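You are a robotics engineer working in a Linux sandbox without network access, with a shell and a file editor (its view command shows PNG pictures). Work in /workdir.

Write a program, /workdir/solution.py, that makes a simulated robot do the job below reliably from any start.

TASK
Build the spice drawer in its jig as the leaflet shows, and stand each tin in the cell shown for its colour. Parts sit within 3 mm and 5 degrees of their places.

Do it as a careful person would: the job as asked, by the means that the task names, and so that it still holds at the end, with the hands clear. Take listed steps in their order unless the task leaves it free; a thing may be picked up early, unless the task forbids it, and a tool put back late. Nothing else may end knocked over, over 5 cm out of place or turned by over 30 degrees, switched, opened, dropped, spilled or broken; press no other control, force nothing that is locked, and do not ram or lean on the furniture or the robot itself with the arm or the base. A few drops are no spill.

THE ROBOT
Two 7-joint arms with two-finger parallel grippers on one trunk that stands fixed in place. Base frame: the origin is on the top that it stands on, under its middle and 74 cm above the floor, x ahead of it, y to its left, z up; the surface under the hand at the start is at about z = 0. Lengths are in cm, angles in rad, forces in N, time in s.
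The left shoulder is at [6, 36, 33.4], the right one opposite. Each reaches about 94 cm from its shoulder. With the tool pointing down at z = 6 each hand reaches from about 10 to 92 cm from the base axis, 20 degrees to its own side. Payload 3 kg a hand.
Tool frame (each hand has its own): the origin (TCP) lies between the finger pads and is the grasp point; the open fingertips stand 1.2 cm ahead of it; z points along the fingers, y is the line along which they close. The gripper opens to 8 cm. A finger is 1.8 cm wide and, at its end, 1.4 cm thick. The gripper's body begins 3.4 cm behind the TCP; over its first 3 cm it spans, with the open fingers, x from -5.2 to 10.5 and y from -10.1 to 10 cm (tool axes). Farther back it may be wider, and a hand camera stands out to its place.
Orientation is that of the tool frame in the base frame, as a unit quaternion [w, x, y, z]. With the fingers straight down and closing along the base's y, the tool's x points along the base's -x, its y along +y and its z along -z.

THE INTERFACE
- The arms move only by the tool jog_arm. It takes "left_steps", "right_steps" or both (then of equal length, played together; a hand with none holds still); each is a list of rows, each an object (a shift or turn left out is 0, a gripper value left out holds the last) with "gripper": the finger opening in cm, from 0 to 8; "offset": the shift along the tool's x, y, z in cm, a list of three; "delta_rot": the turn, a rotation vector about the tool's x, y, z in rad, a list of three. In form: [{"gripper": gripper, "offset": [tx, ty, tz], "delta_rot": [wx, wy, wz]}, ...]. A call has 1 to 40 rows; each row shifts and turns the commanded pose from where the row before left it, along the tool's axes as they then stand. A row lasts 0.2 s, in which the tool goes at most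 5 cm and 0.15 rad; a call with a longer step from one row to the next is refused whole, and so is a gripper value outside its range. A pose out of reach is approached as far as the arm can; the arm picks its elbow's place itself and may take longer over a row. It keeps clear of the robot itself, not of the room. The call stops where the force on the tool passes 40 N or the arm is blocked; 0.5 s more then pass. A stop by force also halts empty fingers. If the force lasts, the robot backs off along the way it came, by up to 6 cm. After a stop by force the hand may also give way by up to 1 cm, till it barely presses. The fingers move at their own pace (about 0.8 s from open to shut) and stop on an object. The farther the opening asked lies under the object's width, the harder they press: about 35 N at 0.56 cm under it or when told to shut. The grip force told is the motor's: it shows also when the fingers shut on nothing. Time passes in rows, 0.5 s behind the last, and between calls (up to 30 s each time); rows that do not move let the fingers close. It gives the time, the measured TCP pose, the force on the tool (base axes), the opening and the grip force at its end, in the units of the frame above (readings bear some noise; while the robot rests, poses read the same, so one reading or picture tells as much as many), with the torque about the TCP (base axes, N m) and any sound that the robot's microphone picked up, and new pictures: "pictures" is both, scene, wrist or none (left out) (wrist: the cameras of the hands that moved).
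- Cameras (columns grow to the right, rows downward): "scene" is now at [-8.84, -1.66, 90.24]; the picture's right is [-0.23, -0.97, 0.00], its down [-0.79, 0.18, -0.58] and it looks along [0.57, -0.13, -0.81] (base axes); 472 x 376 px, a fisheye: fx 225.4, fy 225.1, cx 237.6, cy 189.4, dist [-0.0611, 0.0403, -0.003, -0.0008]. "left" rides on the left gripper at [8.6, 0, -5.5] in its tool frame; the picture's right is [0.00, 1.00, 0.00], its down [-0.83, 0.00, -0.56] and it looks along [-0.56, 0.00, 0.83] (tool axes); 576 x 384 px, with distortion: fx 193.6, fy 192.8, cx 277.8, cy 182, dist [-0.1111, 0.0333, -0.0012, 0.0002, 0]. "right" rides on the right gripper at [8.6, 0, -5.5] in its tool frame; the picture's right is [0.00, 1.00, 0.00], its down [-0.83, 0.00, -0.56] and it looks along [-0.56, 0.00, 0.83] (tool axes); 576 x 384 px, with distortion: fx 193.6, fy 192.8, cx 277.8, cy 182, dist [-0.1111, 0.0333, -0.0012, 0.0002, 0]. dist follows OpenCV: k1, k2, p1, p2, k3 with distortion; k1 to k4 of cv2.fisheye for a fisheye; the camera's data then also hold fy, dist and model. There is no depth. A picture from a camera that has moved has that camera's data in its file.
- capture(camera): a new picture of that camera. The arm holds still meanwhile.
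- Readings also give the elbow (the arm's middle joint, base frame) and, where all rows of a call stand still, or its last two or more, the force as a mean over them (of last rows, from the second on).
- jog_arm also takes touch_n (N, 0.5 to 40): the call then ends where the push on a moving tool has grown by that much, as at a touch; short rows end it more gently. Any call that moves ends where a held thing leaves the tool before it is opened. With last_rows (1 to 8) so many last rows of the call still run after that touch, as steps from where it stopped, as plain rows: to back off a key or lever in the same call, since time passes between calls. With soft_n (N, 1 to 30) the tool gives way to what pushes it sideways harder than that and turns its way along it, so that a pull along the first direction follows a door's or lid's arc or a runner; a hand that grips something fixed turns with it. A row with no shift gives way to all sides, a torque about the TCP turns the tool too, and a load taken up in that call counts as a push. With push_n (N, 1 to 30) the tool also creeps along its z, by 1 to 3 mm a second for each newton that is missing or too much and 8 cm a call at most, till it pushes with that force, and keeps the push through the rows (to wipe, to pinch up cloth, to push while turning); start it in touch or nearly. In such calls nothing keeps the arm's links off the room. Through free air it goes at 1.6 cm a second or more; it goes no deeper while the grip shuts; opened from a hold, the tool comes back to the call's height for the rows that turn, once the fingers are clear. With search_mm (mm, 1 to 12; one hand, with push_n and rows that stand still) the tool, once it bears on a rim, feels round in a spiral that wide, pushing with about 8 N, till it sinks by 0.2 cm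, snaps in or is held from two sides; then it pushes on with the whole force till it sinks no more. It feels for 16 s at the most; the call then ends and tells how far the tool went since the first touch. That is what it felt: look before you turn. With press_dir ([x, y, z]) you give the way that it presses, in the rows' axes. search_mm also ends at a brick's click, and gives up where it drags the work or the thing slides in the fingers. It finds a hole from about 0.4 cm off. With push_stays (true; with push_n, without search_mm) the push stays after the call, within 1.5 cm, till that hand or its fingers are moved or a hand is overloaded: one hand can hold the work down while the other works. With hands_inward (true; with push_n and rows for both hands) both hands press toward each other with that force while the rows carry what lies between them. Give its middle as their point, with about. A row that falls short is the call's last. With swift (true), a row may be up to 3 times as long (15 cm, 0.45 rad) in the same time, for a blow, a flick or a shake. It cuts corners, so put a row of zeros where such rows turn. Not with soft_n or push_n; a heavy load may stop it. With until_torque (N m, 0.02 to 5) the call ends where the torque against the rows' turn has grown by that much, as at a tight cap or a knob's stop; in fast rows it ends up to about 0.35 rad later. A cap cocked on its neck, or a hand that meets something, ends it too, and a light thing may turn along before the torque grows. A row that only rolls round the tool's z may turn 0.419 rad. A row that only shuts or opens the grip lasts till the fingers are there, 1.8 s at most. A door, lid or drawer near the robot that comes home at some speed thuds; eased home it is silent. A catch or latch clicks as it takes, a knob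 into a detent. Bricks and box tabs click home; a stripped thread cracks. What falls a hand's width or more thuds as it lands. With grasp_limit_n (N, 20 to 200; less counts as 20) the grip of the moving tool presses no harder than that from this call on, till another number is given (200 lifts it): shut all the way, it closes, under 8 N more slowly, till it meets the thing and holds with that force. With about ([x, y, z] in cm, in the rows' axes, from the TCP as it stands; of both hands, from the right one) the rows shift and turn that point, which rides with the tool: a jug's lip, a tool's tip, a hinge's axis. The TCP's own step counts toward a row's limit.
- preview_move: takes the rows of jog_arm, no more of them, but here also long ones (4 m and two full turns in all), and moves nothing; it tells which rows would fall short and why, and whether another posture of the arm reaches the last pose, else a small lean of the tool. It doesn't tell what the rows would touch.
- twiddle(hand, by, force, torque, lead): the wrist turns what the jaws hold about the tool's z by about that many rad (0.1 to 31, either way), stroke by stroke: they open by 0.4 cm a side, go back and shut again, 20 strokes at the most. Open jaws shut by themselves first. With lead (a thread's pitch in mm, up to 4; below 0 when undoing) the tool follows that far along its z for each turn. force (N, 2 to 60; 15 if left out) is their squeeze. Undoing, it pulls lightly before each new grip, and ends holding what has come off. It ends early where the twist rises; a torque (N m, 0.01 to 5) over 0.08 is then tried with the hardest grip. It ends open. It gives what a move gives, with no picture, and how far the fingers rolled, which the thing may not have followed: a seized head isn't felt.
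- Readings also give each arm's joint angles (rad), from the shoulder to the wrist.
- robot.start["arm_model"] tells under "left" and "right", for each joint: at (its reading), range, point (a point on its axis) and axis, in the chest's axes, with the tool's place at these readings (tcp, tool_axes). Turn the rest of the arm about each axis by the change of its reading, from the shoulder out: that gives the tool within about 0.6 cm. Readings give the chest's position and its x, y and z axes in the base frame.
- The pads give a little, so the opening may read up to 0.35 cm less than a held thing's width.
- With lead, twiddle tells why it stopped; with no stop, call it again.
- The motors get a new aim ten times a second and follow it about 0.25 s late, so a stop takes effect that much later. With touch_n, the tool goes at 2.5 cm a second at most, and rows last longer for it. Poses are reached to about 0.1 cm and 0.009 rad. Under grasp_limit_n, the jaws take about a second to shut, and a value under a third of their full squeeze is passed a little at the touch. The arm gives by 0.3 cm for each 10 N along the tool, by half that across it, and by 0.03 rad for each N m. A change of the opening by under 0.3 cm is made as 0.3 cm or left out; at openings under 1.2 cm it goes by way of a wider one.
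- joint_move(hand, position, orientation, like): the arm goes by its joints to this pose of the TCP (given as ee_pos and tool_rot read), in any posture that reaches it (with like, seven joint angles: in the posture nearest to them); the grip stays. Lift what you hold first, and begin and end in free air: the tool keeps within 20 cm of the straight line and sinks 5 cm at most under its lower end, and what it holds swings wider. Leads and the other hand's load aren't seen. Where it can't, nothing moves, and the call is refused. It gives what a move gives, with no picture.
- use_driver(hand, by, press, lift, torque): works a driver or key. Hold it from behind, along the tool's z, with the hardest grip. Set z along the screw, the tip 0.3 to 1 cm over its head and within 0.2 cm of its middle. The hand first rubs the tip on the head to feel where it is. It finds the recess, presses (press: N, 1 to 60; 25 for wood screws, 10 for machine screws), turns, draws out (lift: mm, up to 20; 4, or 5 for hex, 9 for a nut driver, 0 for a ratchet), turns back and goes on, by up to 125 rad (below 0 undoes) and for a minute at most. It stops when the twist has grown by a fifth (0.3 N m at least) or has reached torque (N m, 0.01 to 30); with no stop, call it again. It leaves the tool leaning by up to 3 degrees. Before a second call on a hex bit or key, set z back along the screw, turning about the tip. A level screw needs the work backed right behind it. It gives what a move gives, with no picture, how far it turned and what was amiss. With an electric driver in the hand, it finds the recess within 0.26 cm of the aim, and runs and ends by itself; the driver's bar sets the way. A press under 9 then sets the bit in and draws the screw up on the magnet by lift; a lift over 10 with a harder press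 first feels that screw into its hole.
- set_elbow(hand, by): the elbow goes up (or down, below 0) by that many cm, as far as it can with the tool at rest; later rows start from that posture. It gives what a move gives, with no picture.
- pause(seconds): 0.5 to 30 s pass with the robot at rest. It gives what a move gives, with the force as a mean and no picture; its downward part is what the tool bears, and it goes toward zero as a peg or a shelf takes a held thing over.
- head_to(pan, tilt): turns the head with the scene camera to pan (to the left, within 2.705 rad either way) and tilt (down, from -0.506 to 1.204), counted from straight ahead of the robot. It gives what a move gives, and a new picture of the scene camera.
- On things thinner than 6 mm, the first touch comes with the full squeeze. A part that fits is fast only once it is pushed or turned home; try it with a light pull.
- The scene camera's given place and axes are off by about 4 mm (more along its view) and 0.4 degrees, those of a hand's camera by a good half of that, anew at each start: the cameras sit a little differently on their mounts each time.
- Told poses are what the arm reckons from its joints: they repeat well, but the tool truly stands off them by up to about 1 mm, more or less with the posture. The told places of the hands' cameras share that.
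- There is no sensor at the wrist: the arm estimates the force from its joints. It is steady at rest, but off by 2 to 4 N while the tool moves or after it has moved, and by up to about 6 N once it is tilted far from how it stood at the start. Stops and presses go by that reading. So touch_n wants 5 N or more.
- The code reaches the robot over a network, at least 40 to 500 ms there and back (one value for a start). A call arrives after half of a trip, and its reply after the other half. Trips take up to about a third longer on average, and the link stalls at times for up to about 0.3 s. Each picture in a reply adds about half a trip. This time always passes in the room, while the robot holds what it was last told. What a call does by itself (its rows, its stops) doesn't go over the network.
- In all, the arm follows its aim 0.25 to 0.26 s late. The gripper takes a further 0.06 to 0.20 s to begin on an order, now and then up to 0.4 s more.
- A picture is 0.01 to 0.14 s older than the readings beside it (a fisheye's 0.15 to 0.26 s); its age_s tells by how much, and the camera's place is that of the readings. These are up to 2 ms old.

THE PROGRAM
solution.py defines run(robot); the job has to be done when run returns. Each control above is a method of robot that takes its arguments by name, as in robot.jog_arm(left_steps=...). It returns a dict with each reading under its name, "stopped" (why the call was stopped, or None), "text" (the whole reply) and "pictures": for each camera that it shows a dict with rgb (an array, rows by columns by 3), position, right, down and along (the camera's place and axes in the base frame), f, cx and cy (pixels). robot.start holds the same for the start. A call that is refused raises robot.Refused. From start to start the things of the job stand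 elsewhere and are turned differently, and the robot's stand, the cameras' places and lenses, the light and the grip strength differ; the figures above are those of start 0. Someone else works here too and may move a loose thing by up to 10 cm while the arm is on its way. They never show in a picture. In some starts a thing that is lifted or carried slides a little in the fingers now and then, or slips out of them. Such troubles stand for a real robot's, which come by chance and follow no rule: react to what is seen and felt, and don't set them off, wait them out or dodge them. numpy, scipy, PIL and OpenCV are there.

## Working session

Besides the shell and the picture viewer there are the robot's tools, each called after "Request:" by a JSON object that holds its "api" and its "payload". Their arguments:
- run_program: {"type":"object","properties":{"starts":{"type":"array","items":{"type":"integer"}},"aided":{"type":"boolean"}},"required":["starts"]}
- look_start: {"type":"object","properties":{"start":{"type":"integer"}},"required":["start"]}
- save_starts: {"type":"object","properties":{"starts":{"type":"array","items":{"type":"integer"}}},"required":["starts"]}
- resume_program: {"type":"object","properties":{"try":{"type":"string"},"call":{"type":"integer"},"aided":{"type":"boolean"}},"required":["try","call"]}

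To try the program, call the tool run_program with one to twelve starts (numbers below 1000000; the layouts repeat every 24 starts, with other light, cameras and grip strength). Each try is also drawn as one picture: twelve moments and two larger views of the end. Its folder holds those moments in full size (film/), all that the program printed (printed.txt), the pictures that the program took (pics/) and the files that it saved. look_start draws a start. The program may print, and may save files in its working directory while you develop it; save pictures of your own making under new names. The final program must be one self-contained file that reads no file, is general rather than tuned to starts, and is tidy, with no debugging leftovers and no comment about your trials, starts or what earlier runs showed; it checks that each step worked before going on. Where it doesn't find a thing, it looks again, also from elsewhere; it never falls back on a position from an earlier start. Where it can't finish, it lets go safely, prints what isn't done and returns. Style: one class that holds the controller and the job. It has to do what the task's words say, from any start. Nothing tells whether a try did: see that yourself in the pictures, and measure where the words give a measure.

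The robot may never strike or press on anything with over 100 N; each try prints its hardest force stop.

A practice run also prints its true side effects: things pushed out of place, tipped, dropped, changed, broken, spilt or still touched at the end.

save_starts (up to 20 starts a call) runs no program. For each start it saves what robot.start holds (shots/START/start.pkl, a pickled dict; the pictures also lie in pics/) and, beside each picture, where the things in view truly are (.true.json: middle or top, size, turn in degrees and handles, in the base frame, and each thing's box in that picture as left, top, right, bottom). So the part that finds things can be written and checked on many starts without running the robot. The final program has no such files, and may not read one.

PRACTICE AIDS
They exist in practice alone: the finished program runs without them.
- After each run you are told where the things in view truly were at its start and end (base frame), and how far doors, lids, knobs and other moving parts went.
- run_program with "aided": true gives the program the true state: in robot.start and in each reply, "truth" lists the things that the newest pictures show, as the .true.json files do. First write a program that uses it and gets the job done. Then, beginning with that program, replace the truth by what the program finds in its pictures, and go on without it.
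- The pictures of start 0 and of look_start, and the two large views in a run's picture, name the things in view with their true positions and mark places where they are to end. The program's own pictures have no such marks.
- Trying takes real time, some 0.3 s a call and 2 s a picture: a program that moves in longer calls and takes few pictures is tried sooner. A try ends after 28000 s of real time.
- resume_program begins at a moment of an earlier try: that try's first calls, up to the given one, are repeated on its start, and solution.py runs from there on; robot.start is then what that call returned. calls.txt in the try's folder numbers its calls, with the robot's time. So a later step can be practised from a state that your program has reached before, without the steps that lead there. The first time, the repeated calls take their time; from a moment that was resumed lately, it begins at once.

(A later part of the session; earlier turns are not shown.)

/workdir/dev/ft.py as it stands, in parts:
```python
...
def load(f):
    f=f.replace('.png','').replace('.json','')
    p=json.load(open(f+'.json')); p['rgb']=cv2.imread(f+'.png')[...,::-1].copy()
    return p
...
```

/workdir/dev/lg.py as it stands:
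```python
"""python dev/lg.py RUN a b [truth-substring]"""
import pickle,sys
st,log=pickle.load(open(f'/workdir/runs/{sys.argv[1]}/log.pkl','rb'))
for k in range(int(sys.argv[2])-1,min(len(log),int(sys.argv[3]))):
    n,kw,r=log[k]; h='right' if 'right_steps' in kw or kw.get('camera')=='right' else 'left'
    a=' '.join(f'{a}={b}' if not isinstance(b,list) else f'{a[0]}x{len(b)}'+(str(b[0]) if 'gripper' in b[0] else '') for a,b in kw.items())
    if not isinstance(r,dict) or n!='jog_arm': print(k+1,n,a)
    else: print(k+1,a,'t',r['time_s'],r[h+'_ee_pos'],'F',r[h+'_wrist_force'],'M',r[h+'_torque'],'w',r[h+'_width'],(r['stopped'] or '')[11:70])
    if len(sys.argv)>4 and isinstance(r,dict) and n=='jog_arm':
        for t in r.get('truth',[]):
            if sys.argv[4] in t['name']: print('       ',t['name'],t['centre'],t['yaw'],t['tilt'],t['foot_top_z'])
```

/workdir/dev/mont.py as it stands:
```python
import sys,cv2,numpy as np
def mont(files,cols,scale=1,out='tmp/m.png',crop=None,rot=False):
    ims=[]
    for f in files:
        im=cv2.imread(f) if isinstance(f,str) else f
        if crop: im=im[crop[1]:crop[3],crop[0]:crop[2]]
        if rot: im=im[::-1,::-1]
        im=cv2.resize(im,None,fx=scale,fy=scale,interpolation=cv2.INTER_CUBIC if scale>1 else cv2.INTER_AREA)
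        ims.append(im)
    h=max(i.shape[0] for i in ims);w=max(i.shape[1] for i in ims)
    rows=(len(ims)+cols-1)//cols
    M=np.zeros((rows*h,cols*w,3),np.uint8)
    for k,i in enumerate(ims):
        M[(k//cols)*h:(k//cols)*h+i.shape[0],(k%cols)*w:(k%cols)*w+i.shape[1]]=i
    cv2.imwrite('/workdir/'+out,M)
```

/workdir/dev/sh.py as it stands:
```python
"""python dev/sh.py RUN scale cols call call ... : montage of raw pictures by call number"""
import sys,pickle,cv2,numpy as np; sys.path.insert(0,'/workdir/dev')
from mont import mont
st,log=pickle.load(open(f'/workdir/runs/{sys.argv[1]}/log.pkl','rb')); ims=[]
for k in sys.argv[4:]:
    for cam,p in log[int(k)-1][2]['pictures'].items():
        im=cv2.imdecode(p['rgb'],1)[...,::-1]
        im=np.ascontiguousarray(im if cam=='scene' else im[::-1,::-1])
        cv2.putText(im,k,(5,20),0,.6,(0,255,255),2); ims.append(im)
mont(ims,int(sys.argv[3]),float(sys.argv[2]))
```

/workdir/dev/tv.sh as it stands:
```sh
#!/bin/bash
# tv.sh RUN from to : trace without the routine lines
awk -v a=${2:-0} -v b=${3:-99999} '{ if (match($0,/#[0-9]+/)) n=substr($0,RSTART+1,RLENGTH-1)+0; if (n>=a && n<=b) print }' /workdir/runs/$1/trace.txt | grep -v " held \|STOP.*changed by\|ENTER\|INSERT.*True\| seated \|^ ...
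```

```bash
cd /workdir && python - <<'E'
import pickle,numpy as np
st,log=pickle.load(open('runs/028_start26/log.pkl','rb'))
for k in list(range(655,710)):
    n,kw,r=log[k]
    if n=='jog_arm' and 'right_steps' in kw:
        print(k+1,len(kw['right_steps']),r['right_ee_pos'],r['right_tool_rot'],r['right_joint angles'],r['right_elbow'],(r['stopped'] or '')[:40])
    elif n=='preview_move': print(k+1,n,r['text'][:150].replace('\n',' ') if isinstance(r,dict) else r)
E
head -5 runs/028_start26/trace.txt; cat runs/028_start26/printed.txt | tail -5
```

```text
656 5 [59.44, -24.58, 6.63] [-0.003, -0.341, 0.94, -0.001] [-0.192, 0.499, 0.374, 2.204, -0.377, 0.503, -0.223] [27.97, -37.21, 57.52] 
657 1 [59.45, -24.59, 6.65] [-0.002, -0.341, 0.94, -0.001] [-0.192, 0.499, 0.374, 2.204, -0.377, 0.503, -0.223] [27.97, -37.21, 57.52] 
658 preview_move every row is in reach
659 7 [50.76, -18.88, 16.42] [-0.001, -0.413, 0.911, -0.002] [-0.229, 0.096, 0.588, 2.464, -0.103, 0.602, -0.412] [16.61, -33.81, 64.19] 
661 1 [50.79, -18.88, 16.42] [0.0, -0.413, 0.911, -0.001] [-0.23, 0.096, 0.588, 2.463, -0.099, 0.6, -0.414] [16.7, -33.8, 64.21] 
662 1 [50.79, -18.88, 16.42] [0.0, -0.413, 0.911, -0.001] [-0.23, 0.096, 0.588, 2.463, -0.099, 0.6, -0.414] [16.7, -33.8, 64.21] 
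663 preview_move every row is in reach
664 7 [55.39, -29.34, 20.99] [-0.049, -0.204, 0.978, -0.009] [-0.326, 0.08, 0.469, 2.302, -0.079, 0.867, -0.215] [16.5, -35.61, 64.3] 
666 preview_move every row is in reach
667 7 [50.8, -14.29, 20.97] [-0.049, -0.176, 0.983, -0.01] [-0.14, 0.086, 0.592, 2.302, -0.056, 0.869, 0.136] [16.1, -32.81, 64.3] 
669 preview_move every row is in reach
670 8 [54.87, -3.07, 21.02] [-0.294, -0.149, 0.943, -0.047] [0.098, 0.721, 0.604, 1.435, -0.175, 1.67, 0.414] [31.4, -28.8, 52.68] 
672 preview_move every row is in reach
673 10 [62.75, -19.6, 20.96] [-0.29, -0.181, 0.938, -0.055] [-0.087, 0.716, 0.527, 1.4, -0.309, 1.721, 0.103] [32.41, -34.08, 52.58] 
675 1 [62.74, -19.6, 20.99] [-0.289, -0.181, 0.938, -0.055] [-0.089, 0.714, 0.527, 1.403, -0.309, 1.719, 0.103] [32.3, -34.2, 52.58] 
676 preview_move every row is in reach
677 8 [60.62, -36.41, 20.93] [-0.049, -0.133, 0.99, -0.005] [-0.485, 0.223, 0.497, 2.129, -0.161, 0.918, -0.157] [20.29, -39.11, 62.59] 
679 preview_move every row is in reach
680 7 [58.41, -20.97, 20.99] [-0.049, -0.092, 0.994, -0.006] [-0.332, 0.241, 0.627, 2.129, -0.168, 0.923, 0.211] [20.8, -35.99, 62.48] 
682 preview_move every row is in reach
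683 11 [65.26, -10.4, 24.52] [-0.273, -0.067, 0.96, -0.01] [0.037, 0.862, 0.559, 1.066, -0.201, 1.824, 0.396] [34.4, -30.6, 48.59] stopped in row 11 (right hand): the forc
684 1 [65.17, -10.36, 24.51] [-0.274, -0.066, 0.959, -0.014] [0.042, 0.862, 0.555, 1.065, -0.202, 1.831, 0.401] [34.39, -30.5, 48.61] 
685 preview_move every row is in reach
686 14 [55.3, -29.27, 20.97] [-0.05, -0.204, 0.978, -0.011] [-0.353, 0.08, 0.497, 2.302, -0.087, 0.869, -0.208] [16.5, -35.71, 64.31] 
688 preview_move every row is in reach
689 7 [50.82, -14.5, 21.03] [-0.048, -0.176, 0.983, -0.009] [-0.171, 0.082, 0.618, 2.306, -0.049, 0.867, 0.127] [15.99, -32.89, 64.32] 
691 preview_move every row is in reach
692 7 [54.95, -2.99, 21.01] [-0.293, -0.148, 0.943, -0.045] [0.091, 0.726, 0.614, 1.433, -0.178, 1.669, 0.419] [31.49, -28.9, 52.6] 
694 preview_move every row is in reach
695 10 [62.7, -19.6, 21.02] [-0.292, -0.182, 0.937, -0.055] [-0.087, 0.717, 0.529, 1.396, -0.309, 1.73, 0.101] [32.4, -34.1, 52.5] 
697 1 [62.68, -19.57, 21.0] [-0.291, -0.182, 0.938, -0.055] [-0.087, 0.716, 0.529, 1.4, -0.309, 1.726, 0.101] [32.4, -34.09, 52.61] 
698 preview_move every row is in reach
699 8 [60.57, -36.36, 21.08] [-0.048, -0.135, 0.99, -0.008] [-0.52, 0.223, 0.536, 2.131, -0.18, 0.918, -0.145] [20.19, -39.28, 62.69] 
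701 preview_move every row is in reach
702 6 [58.59, -21.04, 20.97] [-0.05, -0.089, 0.995, -0.005] [-0.314, 0.243, 0.606, 2.122, -0.161, 0.927, 0.209] [20.89, -35.9, 62.52] 
704 preview_move every row is in reach
705 11 [65.04, -10.63, 24.43] [-0.28, -0.064, 0.958, -0.012] [0.023, 0.873, 0.579, 1.063, -0.211, 1.841, 0.408] [34.5, -30.8, 48.41] stopped in row 11 (right hand): the forc
706 1 [65.03, -10.64, 24.44] [-0.283, -0.063, 0.957, -0.014] [0.028, 0.876, 0.576, 1.054, -0.213, 1.85, 0.412] [34.59, -30.69, 48.31] 
707 preview_move every row is in reach
708 19 [52.9, -15.99, 26.11] [-0.112, -0.067, 0.991, 0.003] [-0.295, 0.108, 0.689, 2.119, 0.01, 1.15, 0.257] [16.88, -33.8, 64.1] stopped in row 6 (right hand): the force
709 1 [52.93, -15.87, 26.21] [-0.114, -0.067, 0.991, 0.002] [-0.293, 0.113, 0.689, 2.11, 0.005, 1.161, 0.262] [17.01, -33.79, 64.1] 
710 preview_move every row is in reach
{'back': 11, 'rear long divider': 19, 'short divider 2': 8, 'tin for cell 10': 3, 'tin for cell 2': 5}
#57 survey jig [30.01  6.94] -0.0027 page [55.02  6.88] L [ 0.23 -0.17  0.36  0.29  0.12  0.15] R [ 0.04  0.03  0.01 -0.39  0.15  0.27] 
   tins [ 27.8 -36.8] [ 59.3 -24.7] [ 18.8 -12.4] [20.1 -4.8] [ 42.7 -44.7] [ 40. -20.] [20.  12.8] [ 47.  -30.3] [ 27.1 -17.9] [ 18.2 -28.8]
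#61 == left side racked [37.22 28.43  0.57] [ 0.    0.01 -0.03  0.71  0.   -0.15] share 0.97 T drawer  [37.1, 28.5, 3.2] y0.0 t0 [0.6, 5.8]
  #65 held 1 [ 0.04  0.05 -0.05] mnt [ 0.07 -0.01  0.  ] jig [0. 0. 0. 0. 0. 0.] sh 0.00 tcp [36.24 28.45  5.16]
END|9|1|cpu 151||#144 back has slipped out of the fing|#248 rear long has slipped out of the|#408 short 2 has slipped out of the f|#538 short 3 does not go into its slo|#661 tin 2 has slipped out of the fin|#683 right arm was stopped on its way|#705 right arm was stopped on its way|#708 right arm was stopped on its way|#730 right arm was stopped on its way|#733 right arm was stopped on its way|#745 right arm was stopped on its way|#749 right hand does not get to its g
```

View /workdir/runs/028_start26/film.png

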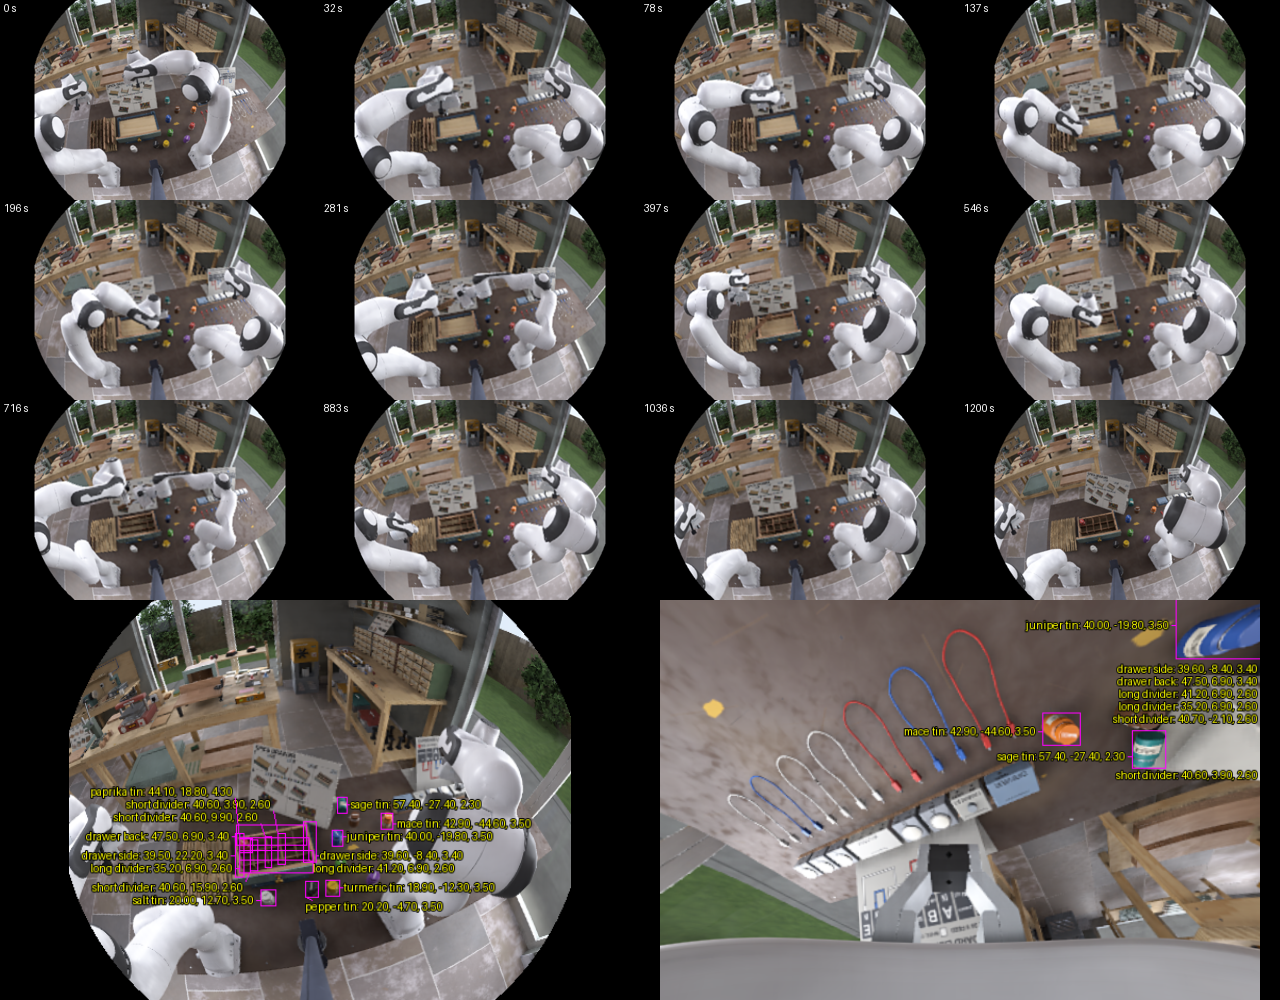

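```bash
cd /workdir && head -4 runs/028_start31/trace.txt; dev/tv.sh 028_start31 120 260 | head -30; echo ...; dev/tv.sh 028_start31 625 1230 170 | head -110
```

```text
{'back': 20, 'front long divider': 6, 'short divider 2': 17, 'tin for cell 8': 17, 'tin for cell 9': 2}
#54 survey jig [29.93 26.86] -0.0017 page [53.96 24.52] L [ 0.03 -0.15 -0.22  0.31  0.01  0.28] R [ 0.02 -0.33 -0.07  0.22  0.34  0.38] 
   tins [ 5.1 13.2] [15.8 20. ] [39.8  3.2] [30.6 -3.7] [39.2 -9.7] [ 46.7 -22.7] [ 25.  -21.4] [13.7 -1.5] [57.6 -6.7] [48.6 -4.4]
#58 == left side racked [37.11 48.4   0.57] [-0.01  0.   -0.03  1.25  0.   -0.12] share 0.93 T drawer  [37.1, 48.5, 3.2] y0.0 t0 [0.6, 5.8]
#123 DROP back [46.49 39.03 15.15]
#125 TROUBLE the back has slipped out of the fingers merit 0.00
#138 MATCH back [46.51 39.02] merit 0.23 [48.7 74.5 5.93] yaw 89 tilt 118 T short d [45.9, 70.7, 2.4] y0.0 t0 [0.6, 4.2]
#151 MATCH back [40.51 44.02] merit 0.21 [66.02 24.65 4.33] yaw -42 tilt 84 T drawer [43.6, 37.6, 5.4] y-73.0 t94 [0.6, 10.2]
#164 MATCH back [46.51 19.02] merit 0.82 [43.56 37.72 5.49] yaw 179 tilt 95 T drawer [43.6, 37.6, 5.4] y-73.0 t94 [0.6, 10.2]
#177 MATCH back [43.56 37.72] merit 0.56 [43.3 38.4 5.8] yaw 170 tilt 97 T drawer [43.6, 37.6, 5.4] y-73.0 t94 [0.6, 10.2]
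#180 PLAN back [45.8 39.06 6.12] left [37.39 0.06 5.8 -1.38 -0.27 0.13] open 6.6 strain 0.04 1
 #183 took left w 5.19 tool in thing [0.01 0.05 2.6 -0. 222.14 -222.14]
 #196 PASSED right 1.21 T drawer [41.8, 17.2, 26.7] y-71.0 t0 [24.1, 29.4]
 #206 took left w 1.17 tool in thing [0.05 0. 4.57 0. 314.16 0.]
 #208 PASSED left [41.66 17.76 26.61] pitch -0.5 T drawer [41.9, 17.3, 26.6] y-71.0 t0 [24.0, 29.2]
 #216 PUT BACK [37.48 55.93 0.59] T drawer [38.0, 55.9, 3.2] y0.0 t0 [0.6, 5.8]
 #227 STOP stopped in row 7 (left hand): the force on the tool passed its limit at 40 N (the readings are from after the [38.58, 11.76, 7.34] [0.4, -1.0, 1.2]
#232 == back racked [38. 55.91 0.57] [0.02 -0.01 -0.03 0.71 0. -0.56] share 0.99 T drawer [38.0, 55.9, 3.2] y0.0 t0 [0.6, 5.8]
 #245 INSERT back (0, 0) False
#245 TROUBLE the back does not go into its slots merit 0.58
 #258 PUT BACK [38.06 55.69 0.59] T drawer [38.1, 55.9, 3.2] y0.0 t0 [0.6, 5.8]
...
#626 PLAN tin1 [5.13 13.22 -0.] left [22.8 -1.61 6.88 1.26 -0.8 0.] open 5.6 strain 0.30 1
 #627 tin left [5.27 13.21 0.] moved [0.14 -0.01] merit 0.60 inJ T paprika [5.3, 13.3, 3.5] y154.0 t0 [0.0, 6.9]
 #630 took left w 3.71 tool in thing [0.01 0. 6.85 -0. -234.16 -0.]
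 #632 over [44.19 39.01 0.78] [38.29 0.08 14.27 -0.77 -0.8 -0.]
 #639 tin left [44.14 38.92 0.78] moved [-0.02 -0.03] merit 0.54 inJ [-0.01 -0.02] T paprika [44.2, 39.0, 4.3] y133.0 t0 [0.8, 7.7]
#644 PLAN tin2 [15.79 20.05 -0.] right [56.9 1.4 6.89 0.7 0.55 0.] open 5.6 strain 0.28 1
#645 TROUBLE the tin2 is not where it stood merit 0.19
 #646 preview row 6: the arm would meet the other arm; short by 2.3 cm and 0.0 rad; 
#650 TROUBLE the right hand does not get to its goal merit 0.19
#665 MATCH tin2 [15.79 20.05] merit 0.81 [19.18 11.26 3.52] yaw -148 tilt 1 T sage ti [19.2, 11.3, 3.5] y-117.0 t0 [0.0, 6.9]
#678 MATCH tin2 [19.18 11.26] merit 0.78 [19.19 11.18 3.57] yaw 114 tilt 0 T sage ti [19.2, 11.3, 3.5] y-117.0 t0 [0.0, 6.9]
#681 PLAN tin2 [19.19 11.18 0.] left [28.11 -1.08 6.81 -0.14 -0.3 0.] open 5.6 strain 0.03 2
 #682 tin left [19.27 11.13 0.02] moved [0.08 -0.06] merit 0.59 inJ T sage ti [19.2, 11.3, 3.5] y-117.0 t0 [0.0, 6.9]
 #685 took left w 3.71 tool in thing [-0.02 0. 6.8 -0. -284.16 -0.]
 #687 over [44.14 32.94 0.77] [38.25 -0.08 13.94 -0.44 -0.3 -0.01]
 #694 tin left [43.99 32.9 0.8] moved [-0.21 -0.05] merit 0.43 inJ [-0.22 -0.01] T sage ti [44.0, 33.0, 4.3] y-77.0 t0 [0.8, 7.7]
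 #697 took left w 3.71 tool in thing [-0.01 0. 6.86 -0. -284.16 -0.]
 #701 tin left [44.2 32.76 0.79] moved [-0.02 -0.15] merit 0.54 inJ [-0.01 -0.15] T sage ti [44.2, 32.9, 4.3] y-77.0 t0 [0.8, 7.7]
#704 PLAN tin3 [39.84 3.15 -0.] left [47.17 -0.77 6.6 -0.45 0. -0.] open 5.6 strain 0.00 1
 #705 tin left [40.04 3.2 0.02] moved [0.2 0.05] merit 0.73 inJ T turmeri [40.0, 3.4, 3.5] y-106.0 t0 [0.0, 6.9]
 #708 took left w 3.71 tool in thing [-0.09 0. 6.58 0. 314.16 0.]
 #710 over [44.19 26.91 0.8] [39.25 -0.23 14.04 -0.46 -0.01 0.]
 #717 tin left [44.1 26.97 0.86] moved [-0.14 0.05] merit 0.63 inJ [-0.16 0.04] T turmeri [44.1, 27.1, 4.3] y-75.0 t0 [0.8, 7.7]
#720 PLAN tin4 [30.62 -3.72 -0.] left [46.73 -1.02 6.6 -0.56 -0. -0.] open 5.6 strain 0.00 1
 #721 tin left [30.85 -3.71 -0.01] moved [0.23 0.] merit 0.61 inJ T pepper [30.7, -3.5, 3.5] y-117.0 t0 [0.0, 6.9]
 #724 took left w 3.71 tool in thing [0.03 0. 6.66 0. 314.16 0.]
 #726 over [44.25 20.93 0.79] [41.11 -0.38 13.91 -0.5 0. 0.]
 #733 tin left [44.28 20.96 0.81] moved [0.05 0.09] merit 0.45 inJ [-0. 0.07] T pepper [44.1, 21.1, 4.3] y-77.0 t0 [0.8, 7.7]
#736 PLAN tin5 [39.17 -9.69 0.] left [56.47 -0.94 6.6 -0.45 -0. -0.] open 5.6 strain 0.00 1
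 #737 tin left [39.4 -9.74 0.] moved [0.23 -0.05] merit 0.63 inJ T mace ti [39.3, -9.5, 3.5] y-112.0 t0 [0.0, 6.9]
 #740 took left w 3.71 tool in thing [-0.03 0. 6.59 0. 314.16 0.]
 #742 over [44.26 14.89 0.8] [43.7 -0.5 13.88 -0.55 0. 0.]
 #749 tin left [44.18 14.93 0.82] moved [-0.09 0.06] merit 0.52 inJ [-0.08 0.07] T mace ti [44.2, 15.1, 4.3] y-92.0 t0 [0.8, 7.7]
#752 PLAN tin6 [46.7 -22.68 -0.] left [71.42 -0.96 6.6 -0.43 -0. -0.] open 5.6 strain 0.19 1
 #753 tin left [46.97 -22.59 -0.] moved [0.27 0.09] merit 0.68 inJ T juniper [46.9, -22.4, 3.5] y-55.0 t0 [0.0, 6.9]
 #756 took left w 3.74 tool in thing [-0.01 0. 6.53 0. 314.16 0.]
 #758 over [38.31 38.87 0.81] [32.58 0.09 14.08 -0.44 -0. 0.]
 #765 tin left [38.02 38.96 0.79] moved [-0.14 -0.01] merit 0.48 inJ [-0.2 0.] T juniper [38.0, 39.1, 4.3] y6.0 t0 [0.8, 7.7]
#769 PLAN tin7 [24.97 -21.42 -0.] left [60.48 -1.25 6.81 -1.02 0.3 -0.] open 5.6 strain 0.26 1
 #770 tin left [25.06 -21.69 0.02] moved [0.09 -0.26] merit 0.60 inJ T salt ti [25.1, -21.3, 3.5] y122.0 t0 [0.0, 6.9]
 #773 took left w 3.71 tool in thing [0.01 0. 6.81 0. 284.16 0.]
 #776 over [38.2 32.95 0.77] [32.42 -0.09 14.09 -1.82 0.3 0.]
 #783 tin left [38.46 32.78 0.87] moved [0.19 -0.01] merit 0.64 inJ [0.22 0.06] T salt ti [38.4, 33.2, 4.3] y143.0 t0 [0.8, 7.7]
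 #786 took left w 3.71 tool in thing [-0.03 0. 6.82 0. 284.16 0.]
 #790 tin left [38.43 32.7 0.86] moved [0.18 -0.02] merit 0.58 inJ [0.17 -0.02] T salt ti [38.3, 33.0, 4.3] y143.0 t0 [0.8, 7.7]
#793 PLAN tin8 [13.66 -1.47 -0.] left [38.25 -1.37 6.81 0.67 -0.3 -0.] open 5.6 strain 0.06 1
 #794 tin left [13.7 -1.28 0.02] moved [0.04 0.19] merit 0.58 inJ T drawer [39.5, 11.7, 3.4] y0.0 t180 [0.8, 6.0]
 #797 took left w 3.71 tool in thing [0.04 0. 6.86 -0. -284.16 -0.]
#799 DROP tin8 [38.17 26.86 16.44]
#801 TROUBLE the tin8 has slipped out of the fingers merit 0.58
#814 MATCH tin8 [38.14 26.81] merit 0.47 [37.86 19.88 3.97] yaw -57 tilt 33 T short d [40.6, 18.0, 2.6] y0.0 t1 [0.8, 4.4]
#827 MATCH tin8 [37.86 19.88] merit 0.48 [38.09 21.01 3.82] yaw 150 tilt 155 T short d [40.6, 24.0, 2.6] y0.0 t0 [0.8, 4.4]
#840 MATCH tin8 [32.14 31.81] merit 0.44 [38.37 21.02 3.92] yaw 144 tilt 152 T short d [40.6, 24.0, 2.6] y0.0 t0 [0.8, 4.4]
#853 MATCH tin8 [38.37 21.02] merit 0.47 [37.94 20.95 3.87] yaw -62 tilt 153 T short d [40.6, 18.0, 2.6] y0.0 t1 [0.8, 4.4]
#866 MATCH tin8 [38.14 6.81] merit 0.06 [75.46 11.45 3.78] yaw -99 tilt 49 T mace ti [44.2, 15.1, 4.3] y-92.0 t0 [0.8, 7.7]
#879 MATCH tin8 [38.14 46.81] merit 0.32 [63.56 43.1 1.56] yaw 13 tilt 81 T paprika [44.2, 39.0, 4.3] y133.0 t0 [0.8, 7.7]
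 #883 STOP stopped in row 1 (left hand): the force on the tool passed its limit at 42 N (the readings are from after the [65.97, 32.0, 22.16] [0.5, 1.1, 8.1]
#883 TROUBLE the left hand does not get to its goal merit 0.25
#897 MATCH tin8 [38.14 26.81] merit 0.40 [38.2 20.95 3.6] yaw -54 tilt 145 T short d [40.6, 18.0, 2.6] y0.0 t1 [0.8, 4.4]
#910 MATCH tin8 [38.2 20.95] merit 0.39 [38. 21.01 3.72] yaw -68 tilt 141 T short d [40.6, 24.0, 2.6] y0.0 t0 [0.8, 4.4]
#923 MATCH tin8 [32.14 31.81] merit 0.39 [37.73 21.43 4.06] yaw 143 tilt 32 T short d [40.6, 24.0, 2.6] y0.0 t0 [0.8, 4.4]
#936 MATCH tin8 [37.73 21.43] merit 0.45 [37.77 21.19 3.7] yaw -74 tilt 152 T short d [40.6, 24.0, 2.6] y0.0 t0 [0.8, 4.4]
#949 MATCH tin8 [38.14 6.81] merit 0.24 [59.11 7.54 3.76] yaw -117 tilt 73 T mace ti [44.2, 15.1, 4.3] y-92.0 t0 [0.8, 7.7]
#962 MATCH tin8 [38.14 46.81] merit 0.24 [23.49 27. 8.52] yaw 7 tilt 112 T long di [35.1, 27.1, 2.6] y-90.0 t0 [0.8, 4.4]
#975 MATCH tin8 [20.14 26.81] merit 0.42 [38.21 20.04 4.09] yaw 53 tilt 39 T short d [40.6, 18.0, 2.6] y0.0 t1 [0.8, 4.4]
#988 MATCH tin8 [38.21 20.04] merit 0.45 [38.35 21. 3.78] yaw -48 tilt 155 T short d [40.6, 18.0, 2.6] y0.0 t1 [0.8, 4.4]
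 #997 STOP stopped in row 11 (left hand): the force on the tool passed its limit at 40 N (the readings are from after the [64.03, 38.09, 24.51] [-1.9, -2.2, 2.8]
#997 TROUBLE the left arm was stopped on its way merit 0.27
#1010 MATCH tin8 [38.14 26.81] merit 0.41 [38.02 22.03 4.51] yaw 140 tilt 5 T short d [40.6, 24.0, 2.6] y0.0 t0 [0.8, 4.4]
#1023 MATCH tin8 [38.02 22.03] merit 0.48 [38.25 21.03 3.84] yaw 110 tilt 156 T short d [40.6, 24.0, 2.6] y0.0 t0 [0.8, 4.4]
#1036 MATCH tin8 [32.14 31.81] merit 0.39 [38.06 22.04 4.] yaw 46 tilt 26 T short d [40.6, 24.0, 2.6] y0.0 t0 [0.8, 4.4]
#1049 MATCH tin8 [38.06 22.04] merit 0.48 [38.69 21.04 3.78] yaw -16 tilt 152 T short d [40.6, 24.0, 2.6] y0.0 t0 [0.8, 4.4]
#1062 MATCH tin8 [38.14 6.81] merit 0.25 [59.26 7.25 3.68] yaw 170 tilt 66 T mace ti [44.2, 15.1, 4.3] y-92.0 t0 [0.8, 7.7]
#1075 MATCH tin8 [38.14 46.81] merit 0.26 [38.17 19.24 3.53] yaw 132 tilt 101 T short d [40.6, 18.0, 2.6] y0.0 t1 [0.8, 4.4]
#1088 MATCH tin8 [20.14 26.81] merit 0.51 [38.07 21.18 3.65] yaw -149 tilt 156 T short d [40.6, 24.0, 2.6] y0.0 t0 [0.8, 4.4]
#1101 MATCH tin8 [38.07 21.18] merit 0.47 [38.58 21. 3.91] yaw -18 tilt 148 T short d [40.6, 18.0, 2.6] y0.0 t1 [0.8, 4.4]
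 #1110 STOP stopped in row 10 (left hand): the force on the tool passed its limit at 40 N (the readings are from after the [64.01, 38.07, 24.52] [1.1, -1.9, 2.2]
#1110 TROUBLE the left arm was stopped on its way merit 0.28
#1123 MATCH tin8 [38.14 26.81] merit 0.46 [38.42 20.98 3.83] yaw 164 tilt 155 T short d [40.6, 18.0, 2.6] y0.0 t1 [0.8, 4.4]
#1136 MATCH tin8 [38.42 20.98] merit 0.47 [38.28 21.04 3.75] yaw -45 tilt 157 T short d [40.6, 24.0, 2.6] y0.0 t0 [0.8, 4.4]
#1149 MATCH tin8 [32.14 31.81] merit 0.40 [37.98 20.65 3.81] yaw 179 tilt 55 T short d [40.6, 18.0, 2.6] y0.0 t1 [0.8, 4.4]
#1162 MATCH tin8 [37.98 20.65] merit 0.52 [38.3 21.03 3.8] yaw 130 tilt 156 T short d [40.6, 24.0, 2.6] y0.0 t0 [0.8, 4.4]
#1175 MATCH tin8 [38.14 6.81] merit 0.29 [40.23 14.65 5.83] yaw 130 tilt 150 T drawer [39.5, 11.7, 3.4] y0.0 t180 [0.8, 6.0]
#1188 MATCH tin8 [38.14 46.81] merit 0.29 [37.99 14.24 2.59] yaw 70 tilt 82 T drawer [39.5, 11.7, 3.4] y0.0 t180 [0.8, 6.0]
#1201 MATCH tin8 [20.14 26.81] merit 0.48 [38.08 20.98 3.72] yaw -160 tilt 153 T short d [40.6, 18.0, 2.6] y0.0 t1 [0.8, 4.4]
#1214 MATCH tin8 [38.08 20.98] merit 0.49 [38.06 20.93 3.89] yaw -33 tilt 154 T short d [40.6, 18.0, 2.6] y0.0 t1 [0.8, 4.4]
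 #1223 STOP stopped in row 11 (left hand): the force on the tool passed its limit at 40 N (the readings are from after the [64.05, 38.06, 24.53] [-0.7, -1.3, 2.0]
#1223 TROUBLE the left arm was stopped on its way merit 0.32
 #1226 STOP stopped in row 6 (left hand): the force on the tool passed its limit at 42 N (the readings are from after the [53.34, 37.8, 25.91] [-0.4, -0.3, -0.1]
#1226 TROUBLE the left arm was stopped on its way merit 0.32
```

```bash
cd /workdir && python dev/lg.py 028_start31 797 827 | grep -i "capture\|jog\|pause" | head -30; tail -30 runs/028_start31/printed.txt | cut -c1-200; python dev/sh.py 028_start31 1 2 805 808 811 814
```

```text
800 pause seconds=1
805 capture camera=left
808 capture camera=left
811 capture camera=left
814 capture camera=left
818 capture camera=left
821 capture camera=left
824 capture camera=left
827 capture camera=left
END|9|7|cpu 732||#125 back has slipped out of the fing|#245 back does not go into its slots|#335 front long has slipped out of th|#466 short 2 has slipped out of the f|#645 tin 2 is not where it stood
```

View /workdir/tmp/m.png

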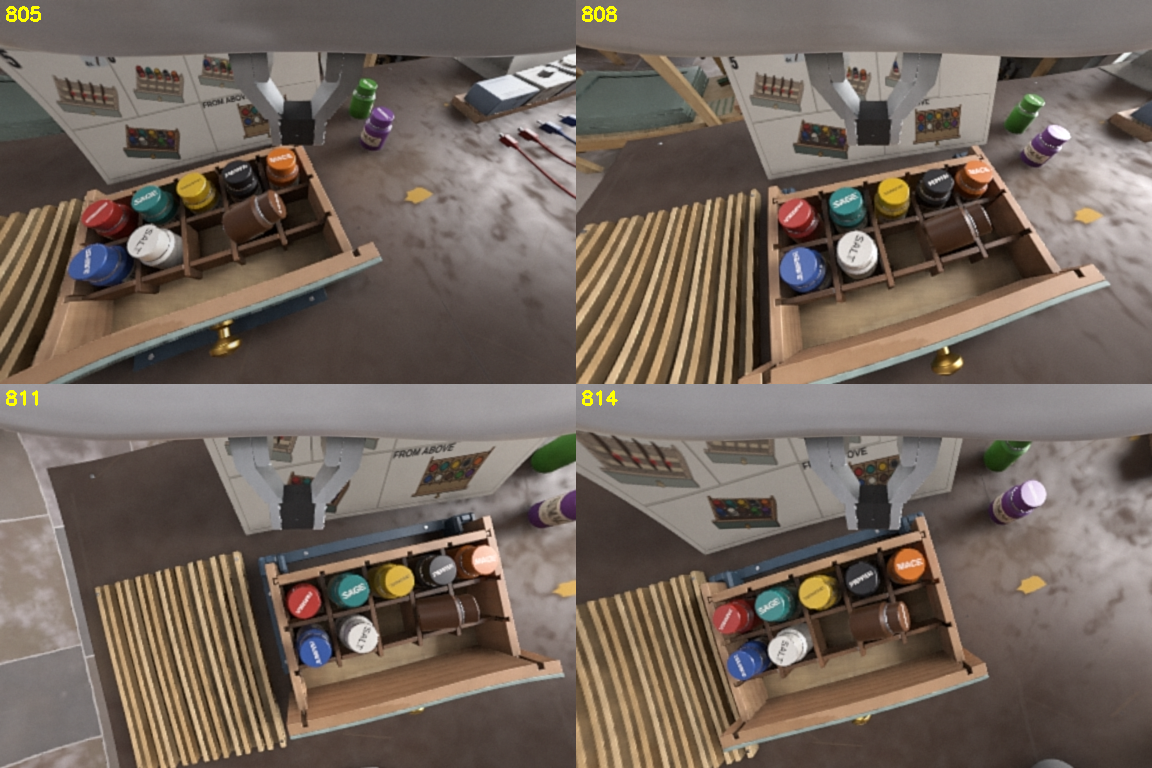

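```bash
cd /workdir && cat src/f_fallen.py; python - <<'E'
import pickle
st,log=pickle.load(open('runs/028_start31/log.pkl','rb'))
for k in (799,800,804,807,810,813):
    r=log[k][2]
    print(k+1,[ (t['name'],t['centre'],t['tilt'],t['foot_top_z']) for t in r.get('truth',[]) if 'cloves' in t['name']])
E
```

```text
# ---------------------------------------------------------------- finding a thing that has fallen

CHART_STEP, CHART_HALF = 0.15, 27
LIKELY, SURE = 0.3, 0.56


def shades(colours):
    """Colours as two ratios and a brightness, scaled to about what tells them apart."""
    r, g, b = np.moveaxis(np.log(colours + 6), -1, 0)
    return np.stack([(r - g) / 0.025, (g - b) / 0.03, (r + g + b) / 1.2], -1)


def make_chart(view, centre):
    """A view as cast on the table: for each ray its shade, the known body that it meets (or -1), and how high up."""
    eye, steps = eye_of(view), span(CHART_HALF, CHART_STEP)
    middle = eye + (centre - eye) * eye[2] / (eye[2] - centre[2])
    points, size = grid(middle[0] + steps, middle[1] + steps, [0]), (len(steps), len(steps))
    pixels, depths = project(view, points), np.array([meets(body, eye, points) for body in view.screens])
    tops = np.where(in_picture(view, pixels), eye[2] * (1 - depths.min(0).clip(0, 1)), eye[2])
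    return Record(eye=eye, corner=points[0, :2], tops=maximum_filter(tops.reshape(size), 3),
                  bodies=np.where(depths.min(0) < 1, depths.argmin(0), -1).reshape(size),
                  shades=shades(sample(cv2.GaussianBlur(view.rgb, (0, 0), 0.7), pixels)).reshape(*size, 3))


def density(known, asked):
    """How common each asked shade is among the known ones."""
    bins = [np.round(s + (40, 40, 0)).astype(int).clip(0, (99, 99, 15)) for s in (known, asked)]
    counts = np.zeros((100, 100, 16))
    np.add.at(counts, tuple(bins[0].T), 1 / len(known))
    return gaussian_filter(counts, 1.0)[tuple(np.moveaxis(bins[1], -1, 0))]


def weigh_charts(charts, own, alike):
    """Note for each ray how much its shade speaks for a thing with these shades rather than for the known scene.

    Known bodies that look alike, and patches too broad for the thing, don't speak for it."""
    bodies, open_, seen = (np.array([part(c) for c in charts]) for part in
                           (lambda c: c.bodies, lambda c: c.tops < 15, lambda c: c.shades))
    like, odds, fitting = np.isin(bodies, alike), -np.ones(bodies.shape), density(own, seen) + 1e-6
    for caution in (0.5, 2, 3):
        usual = caution * density(seen[open_ & ~like & (gaussian_filter(odds, (0, 2, 2)) < 0.2)], seen)
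        odds = (fitting - usual) / (fitting + usual)
        like |= np.isin(bodies, [k for k in np.unique(bodies[open_])
                                 if k >= 0 and np.mean(odds[open_ & (bodies == k)] > 0) > 0.3])
    odds = np.where(maximum_filter(like, (1, 5, 5)), odds.clip(None, 0.05), odds)
    odds -= (gaussian_filter(np.where(open_, odds, -1), (0, 25, 25)) + 0.3).clip(0) * 1.5 * (odds > 0) * odds
    for chart, part in zip(charts, np.float32(odds)):
        chart.odds = part


def lattice(count):
    """Points spread evenly over a square about zero, no two in line."""
    k = np.arange(count) + 0.5
    return np.c_[k / count, k * 0.618 % 1] - 0.5


def board_skin(board):
    """Patches of a board's surface about its middle, in opposite pairs: midpoint, way to either patch, area."""
    length, count = 2 * board.half, int(board.half) + 10
    (u, v), (s, t) = lattice(2 * count).T, lattice(count).T
    mids = np.r_[np.c_[u * length, 0 * u, v * board.height], np.c_[s * length, t * board.thick, 0 * s]]
    ways = np.repeat([(0, board.thick / 2, 0), (0, 0, board.height / 2)], (2 * count, count), 0)
    return mids, ways, np.repeat([board.height / 2, board.thick], (2 * count, count)) * length / count


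def tin_skin():
    parts = []
    for radius, low, high, count in ((TIN_RADIUS, 0, 4.8, 40), (CAP_RADIUS, 4.8, TIN_TOP, 20)):
        u, v = (lattice(count) + 0.5).T
        parts.append((np.outer(low + u * (high - low), (0, 0, 1)), ring(radius, 0, np.pi * v),
                      np.full(count, np.pi * radius * (high - low) / count)))
    u, v = (lattice(24) + 0.5).T
    half = np.where(TIN_RADIUS * np.sqrt(u) < CAP_RADIUS, TIN_TOP, 4.8) / 2
    parts.append((ring(TIN_RADIUS * np.sqrt(u), half, 2 * np.pi * v), np.outer(half, (0, 0, 1)),
                  np.full(24, np.pi * TIN_RADIUS ** 2 / 24)))
    mids, ways, areas = map(np.concatenate, zip(*parts))
    return mids - (0, 0, TIN_TOP / 2), ways, areas


def cover_scores(charts, skin, places, turns):
    """For each pose of a thing how much of the rays that it would cover speaks for it, less what speaks against."""
    mids, ways, areas = (np.float32(part) for part in skin)
    turns = np.float32(turns.as_matrix().transpose(1, 0, 2))
    mids, ways = turns @ mids.T + np.float32(places.T[..., None]), turns @ ways.T
    areas, scores = areas / np.linalg.norm(skin[1], axis=1).astype(np.float32), 0
    for chart in charts:
        eye = np.float32(chart.eye)[:, None, None]
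        facing = ((eye - mids) * ways).sum(0)
        points = mids + np.sign(facing) * ways
        gain = eye[2] / (eye[2] - points[2].clip(None, 12))
        i, j = ((eye[:2] + (points[:2] - eye[:2]) * gain - np.float32(chart.corner)[:, None, None]) / CHART_STEP
                + 0.5).astype(np.int32).clip(0, len(chart.tops) - 1)
        shown = chart.odds[i, j] * (points[2] > chart.tops[i, j] - 0.3)
        scores += (shown * np.abs(facing) * gain ** 3) @ areas / chart.eye[2]
    return scores / len(charts)


def make_solids(frames, centre, step=0.2):
    """A test of whether points lie in one of these bodies or under the table, or too high for a thing at rest."""
    axes = [centre[0] + span(26, step), centre[1] + span(26, step), np.arange(-0.3, 12, step)]
    points = grid(*axes)
    full = (points[:, 2] < 0) | (points[:, 2] > 11.8)
    for frame in frames:
        local = carry(inverse(world(frame)), points)
        near = np.flatnonzero(within(local, bounds(frame.shape.blocks.transpose(0, 2, 1).reshape(-1, 3))[None]))
        full[near] |= within(local[near], frame.shape.blocks)
    full = full.reshape([len(axis) for axis in axes])
    return lambda p: full[tuple(np.moveaxis(((p - points[0]) / step + 0.5).astype(int).clip(0, np.array(full.shape) - 1), -1, 0))]


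def climb(merit, places, turns, size, rounds=((3000, 1.0), (1200, 0.7), (500, 0.4), (200, 0.2), (100, 0.1))):
    """Improve the best of many poses by ever smaller random steps. Gives them, the best first."""
    random = np.random.default_rng(0)
    merits = np.concatenate([merit(places[k:k + 2000], turns[k:k + 2000]) for k in range(0, len(places), 2000)])
    for count, step in rounds:
        best = np.argsort(-merits)[:count * 10]
        cells = np.unique(places[best] // 4, axis=0, return_inverse=True)[1].ravel()
        crowded = np.concatenate([np.flatnonzero(cells == cell)[count // 6:] for cell in np.unique(cells)])
        best = np.delete(best, crowded)[:count]
        places, turns, merits = places[best], turns[best], merits[best]
        for _ in range(round(16 / step ** 0.7)):
            shift, turn = random.normal(0, step, (2, *places.shape)) * (random.random((2, *places.shape)) < 0.5)
            new_places, new_turns = places + turns.apply(shift * size[0]), turns * Rotation.from_rotvec(turn * size[1])
            new_merits = merit(new_places, new_turns)
            better = new_merits > merits
            places, merits = np.where(better[:, None], new_places, places), np.maximum(merits, new_merits)
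            turns = Rotation.from_quat(np.where(better[:, None], new_turns.as_quat(), turns.as_quat()))
    return [pose(places[k], turns[k].as_rotvec()) for k in np.argsort(-merits)]


def likely_poses(charts, skin, solid, lost, swing, count=150000):
    """Distinct poses of a thing's middle that suit the charts, sought about the one in which it was lost; and the
    measure by which they are judged."""
    random, half = np.random.default_rng(0), (np.abs(skin[0]) + np.abs(skin[1])).max(0)
    core = np.r_[skin[0] + 0.6 * skin[1], skin[0] - 0.6 * skin[1]][::3]

    def merit(places, turns, weight=0.12):
        clashes = solid(core @ turns.as_matrix().transpose(0, 2, 1) + places[:, None]).mean(1)
        return cover_scores(charts, skin, places, turns) * np.exp(-weight * places[:, 2]) - clashes * skin[2].sum()

    places = np.c_[random.laplace(lost[:2, 3], 4, (count, 2)), random.uniform(0.5, 9, count)]
    angles = random.laplace((yaw_of(lost), 0, 0), (swing, 1.5 / half[0], 1.5), (count, 3))
    steps, found = np.array([0.5 + half / 10, 1 / np.maximum(half[[1, 2, 0]], half[[2, 0, 1]])]), []
    for T in climb(merit, places, Rotation.from_euler('ZYX', angles), steps):
        if all(apart(T, other)[0] > 0.6 or abs(T[:3, 2] @ other[:3, 2]) < 0.97 for other in found):
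            found.append(T)
    return found, lambda T: merit(T[None, :3, 3], Rotation.from_matrix(T[None, :3, :3]), 0)[0] / skin[2].sum()


def middle_of(thing):
    return pose((0, 0, thing.height / 2))


def match_tin(views, tin, T):
    """The pose of a tin whose middle lies about as T, with its cap to the side at which the edges show best."""
    tried = []
    for turn in (0, np.pi):
        middle = make_frame(T @ pose(turn=(turn, 0, 0)), play=make_play((0.3, 0.3, 0.3, 0.15, 0.15, 0)))
        for reach in (4, 2):
            for view in views:
                view.bodies = [facing(view, make_frame(inverse(middle_of(tin)), middle), FALLEN_TIN)]
            fit(views, [middle.play], (reach, reach))
        tried.append((edge_merit(views), world(middle)))
    return max(tried, key=lambda entry: entry[0])


def match_board(views, board, T):
    """The pose of a board whose middle lies about as T, the way round in which its ends and notches show best."""
    middle, tried = make_frame(T, play=make_play((0, 0.3, 0.3, 0.2, 0.03, 0.03))), []
    whole, ends = (make_frame(inverse(middle_of(board)), middle, shape=s) for s in (board.shape, crosswise(board.shape)))
    for view in views:
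        view.bodies = [whole]
    fit(views, [middle.play])
    rebase(middle, (0.2, 0.2, 0.2, 0.05, 0.02, 0.02))
    for view in views:
        view.bodies = [ends]
    for middle.local in [middle.local @ pose(turn=turn) for turn in np.pi * np.eye(4, 3)]:
        shown = search(views, ends, grid(span(2, 0.1), [0], [0], [0], [0], [0]), 1.0, middle)
        tried.append((shown - 2.5 * apart(middle.local, board.lost)[1], middle.local))
    middle.local = max(tried, key=lambda entry: entry[0])[1]
    for view in views:
        view.bodies = [whole]
    fit(views, [middle.play])
    return edge_merit(views), world(middle)


def best_match(views, thing, centre, wooden):
    """The likeliest pose of a lost thing around a place, and how sure it is: sure enough from SURE on."""
    charts, screens = [make_chart(view, centre) for view in views], views[0].screens
    if thing.shape is TIN:
        own = np.concatenate([shades(thing.colours) * (k, k, 1) + (0, 0, d) for k in (0.85, 1, 1.15) for d in (-1, 0, 1)])
        alike, skin, swing, match = [], tin_skin(), 3.0, match_tin
    else:
        alike = [k for k, body in enumerate(screens) if any(body is wood for wood in wooden)]
        own = np.concatenate([c.shades[~maximum_filter(~np.isin(c.bodies, alike), 3) & (c.tops < 15)] for c in charts])
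        skin, swing, match = board_skin(thing), 0.4, match_board
    if len(own) < 100:
        return thing.lost, 0.0
    weigh_charts(charts, own, alike)
    guesses, cover = likely_poses(charts, skin, make_solids(screens, centre), pose(centre, (0, 0, yaw_of(thing.lost))), swing)
    tried = [match(views, thing, T) for T in guesses[:6]]
    jolts = np.random.default_rng(0).normal(0, (0.3, 0.3, 0.3, 0.25, 0.1 * swing, 0.02), (6, 6))
    for jolt in jolts:
        best = max(tried, key=lambda entry: entry[0] + cover(entry[1]))[1]
        tried.append(match(views, thing, best @ pose(jolt[:3], jolt[3:])))
    edges, T = max(tried, key=lambda entry: entry[0] + cover(entry[1]))
    return T @ inverse(middle_of(thing)), edges + min(cover(T), 0.1)
800 []
801 []
805 []
808 []
811 []
814 []
```

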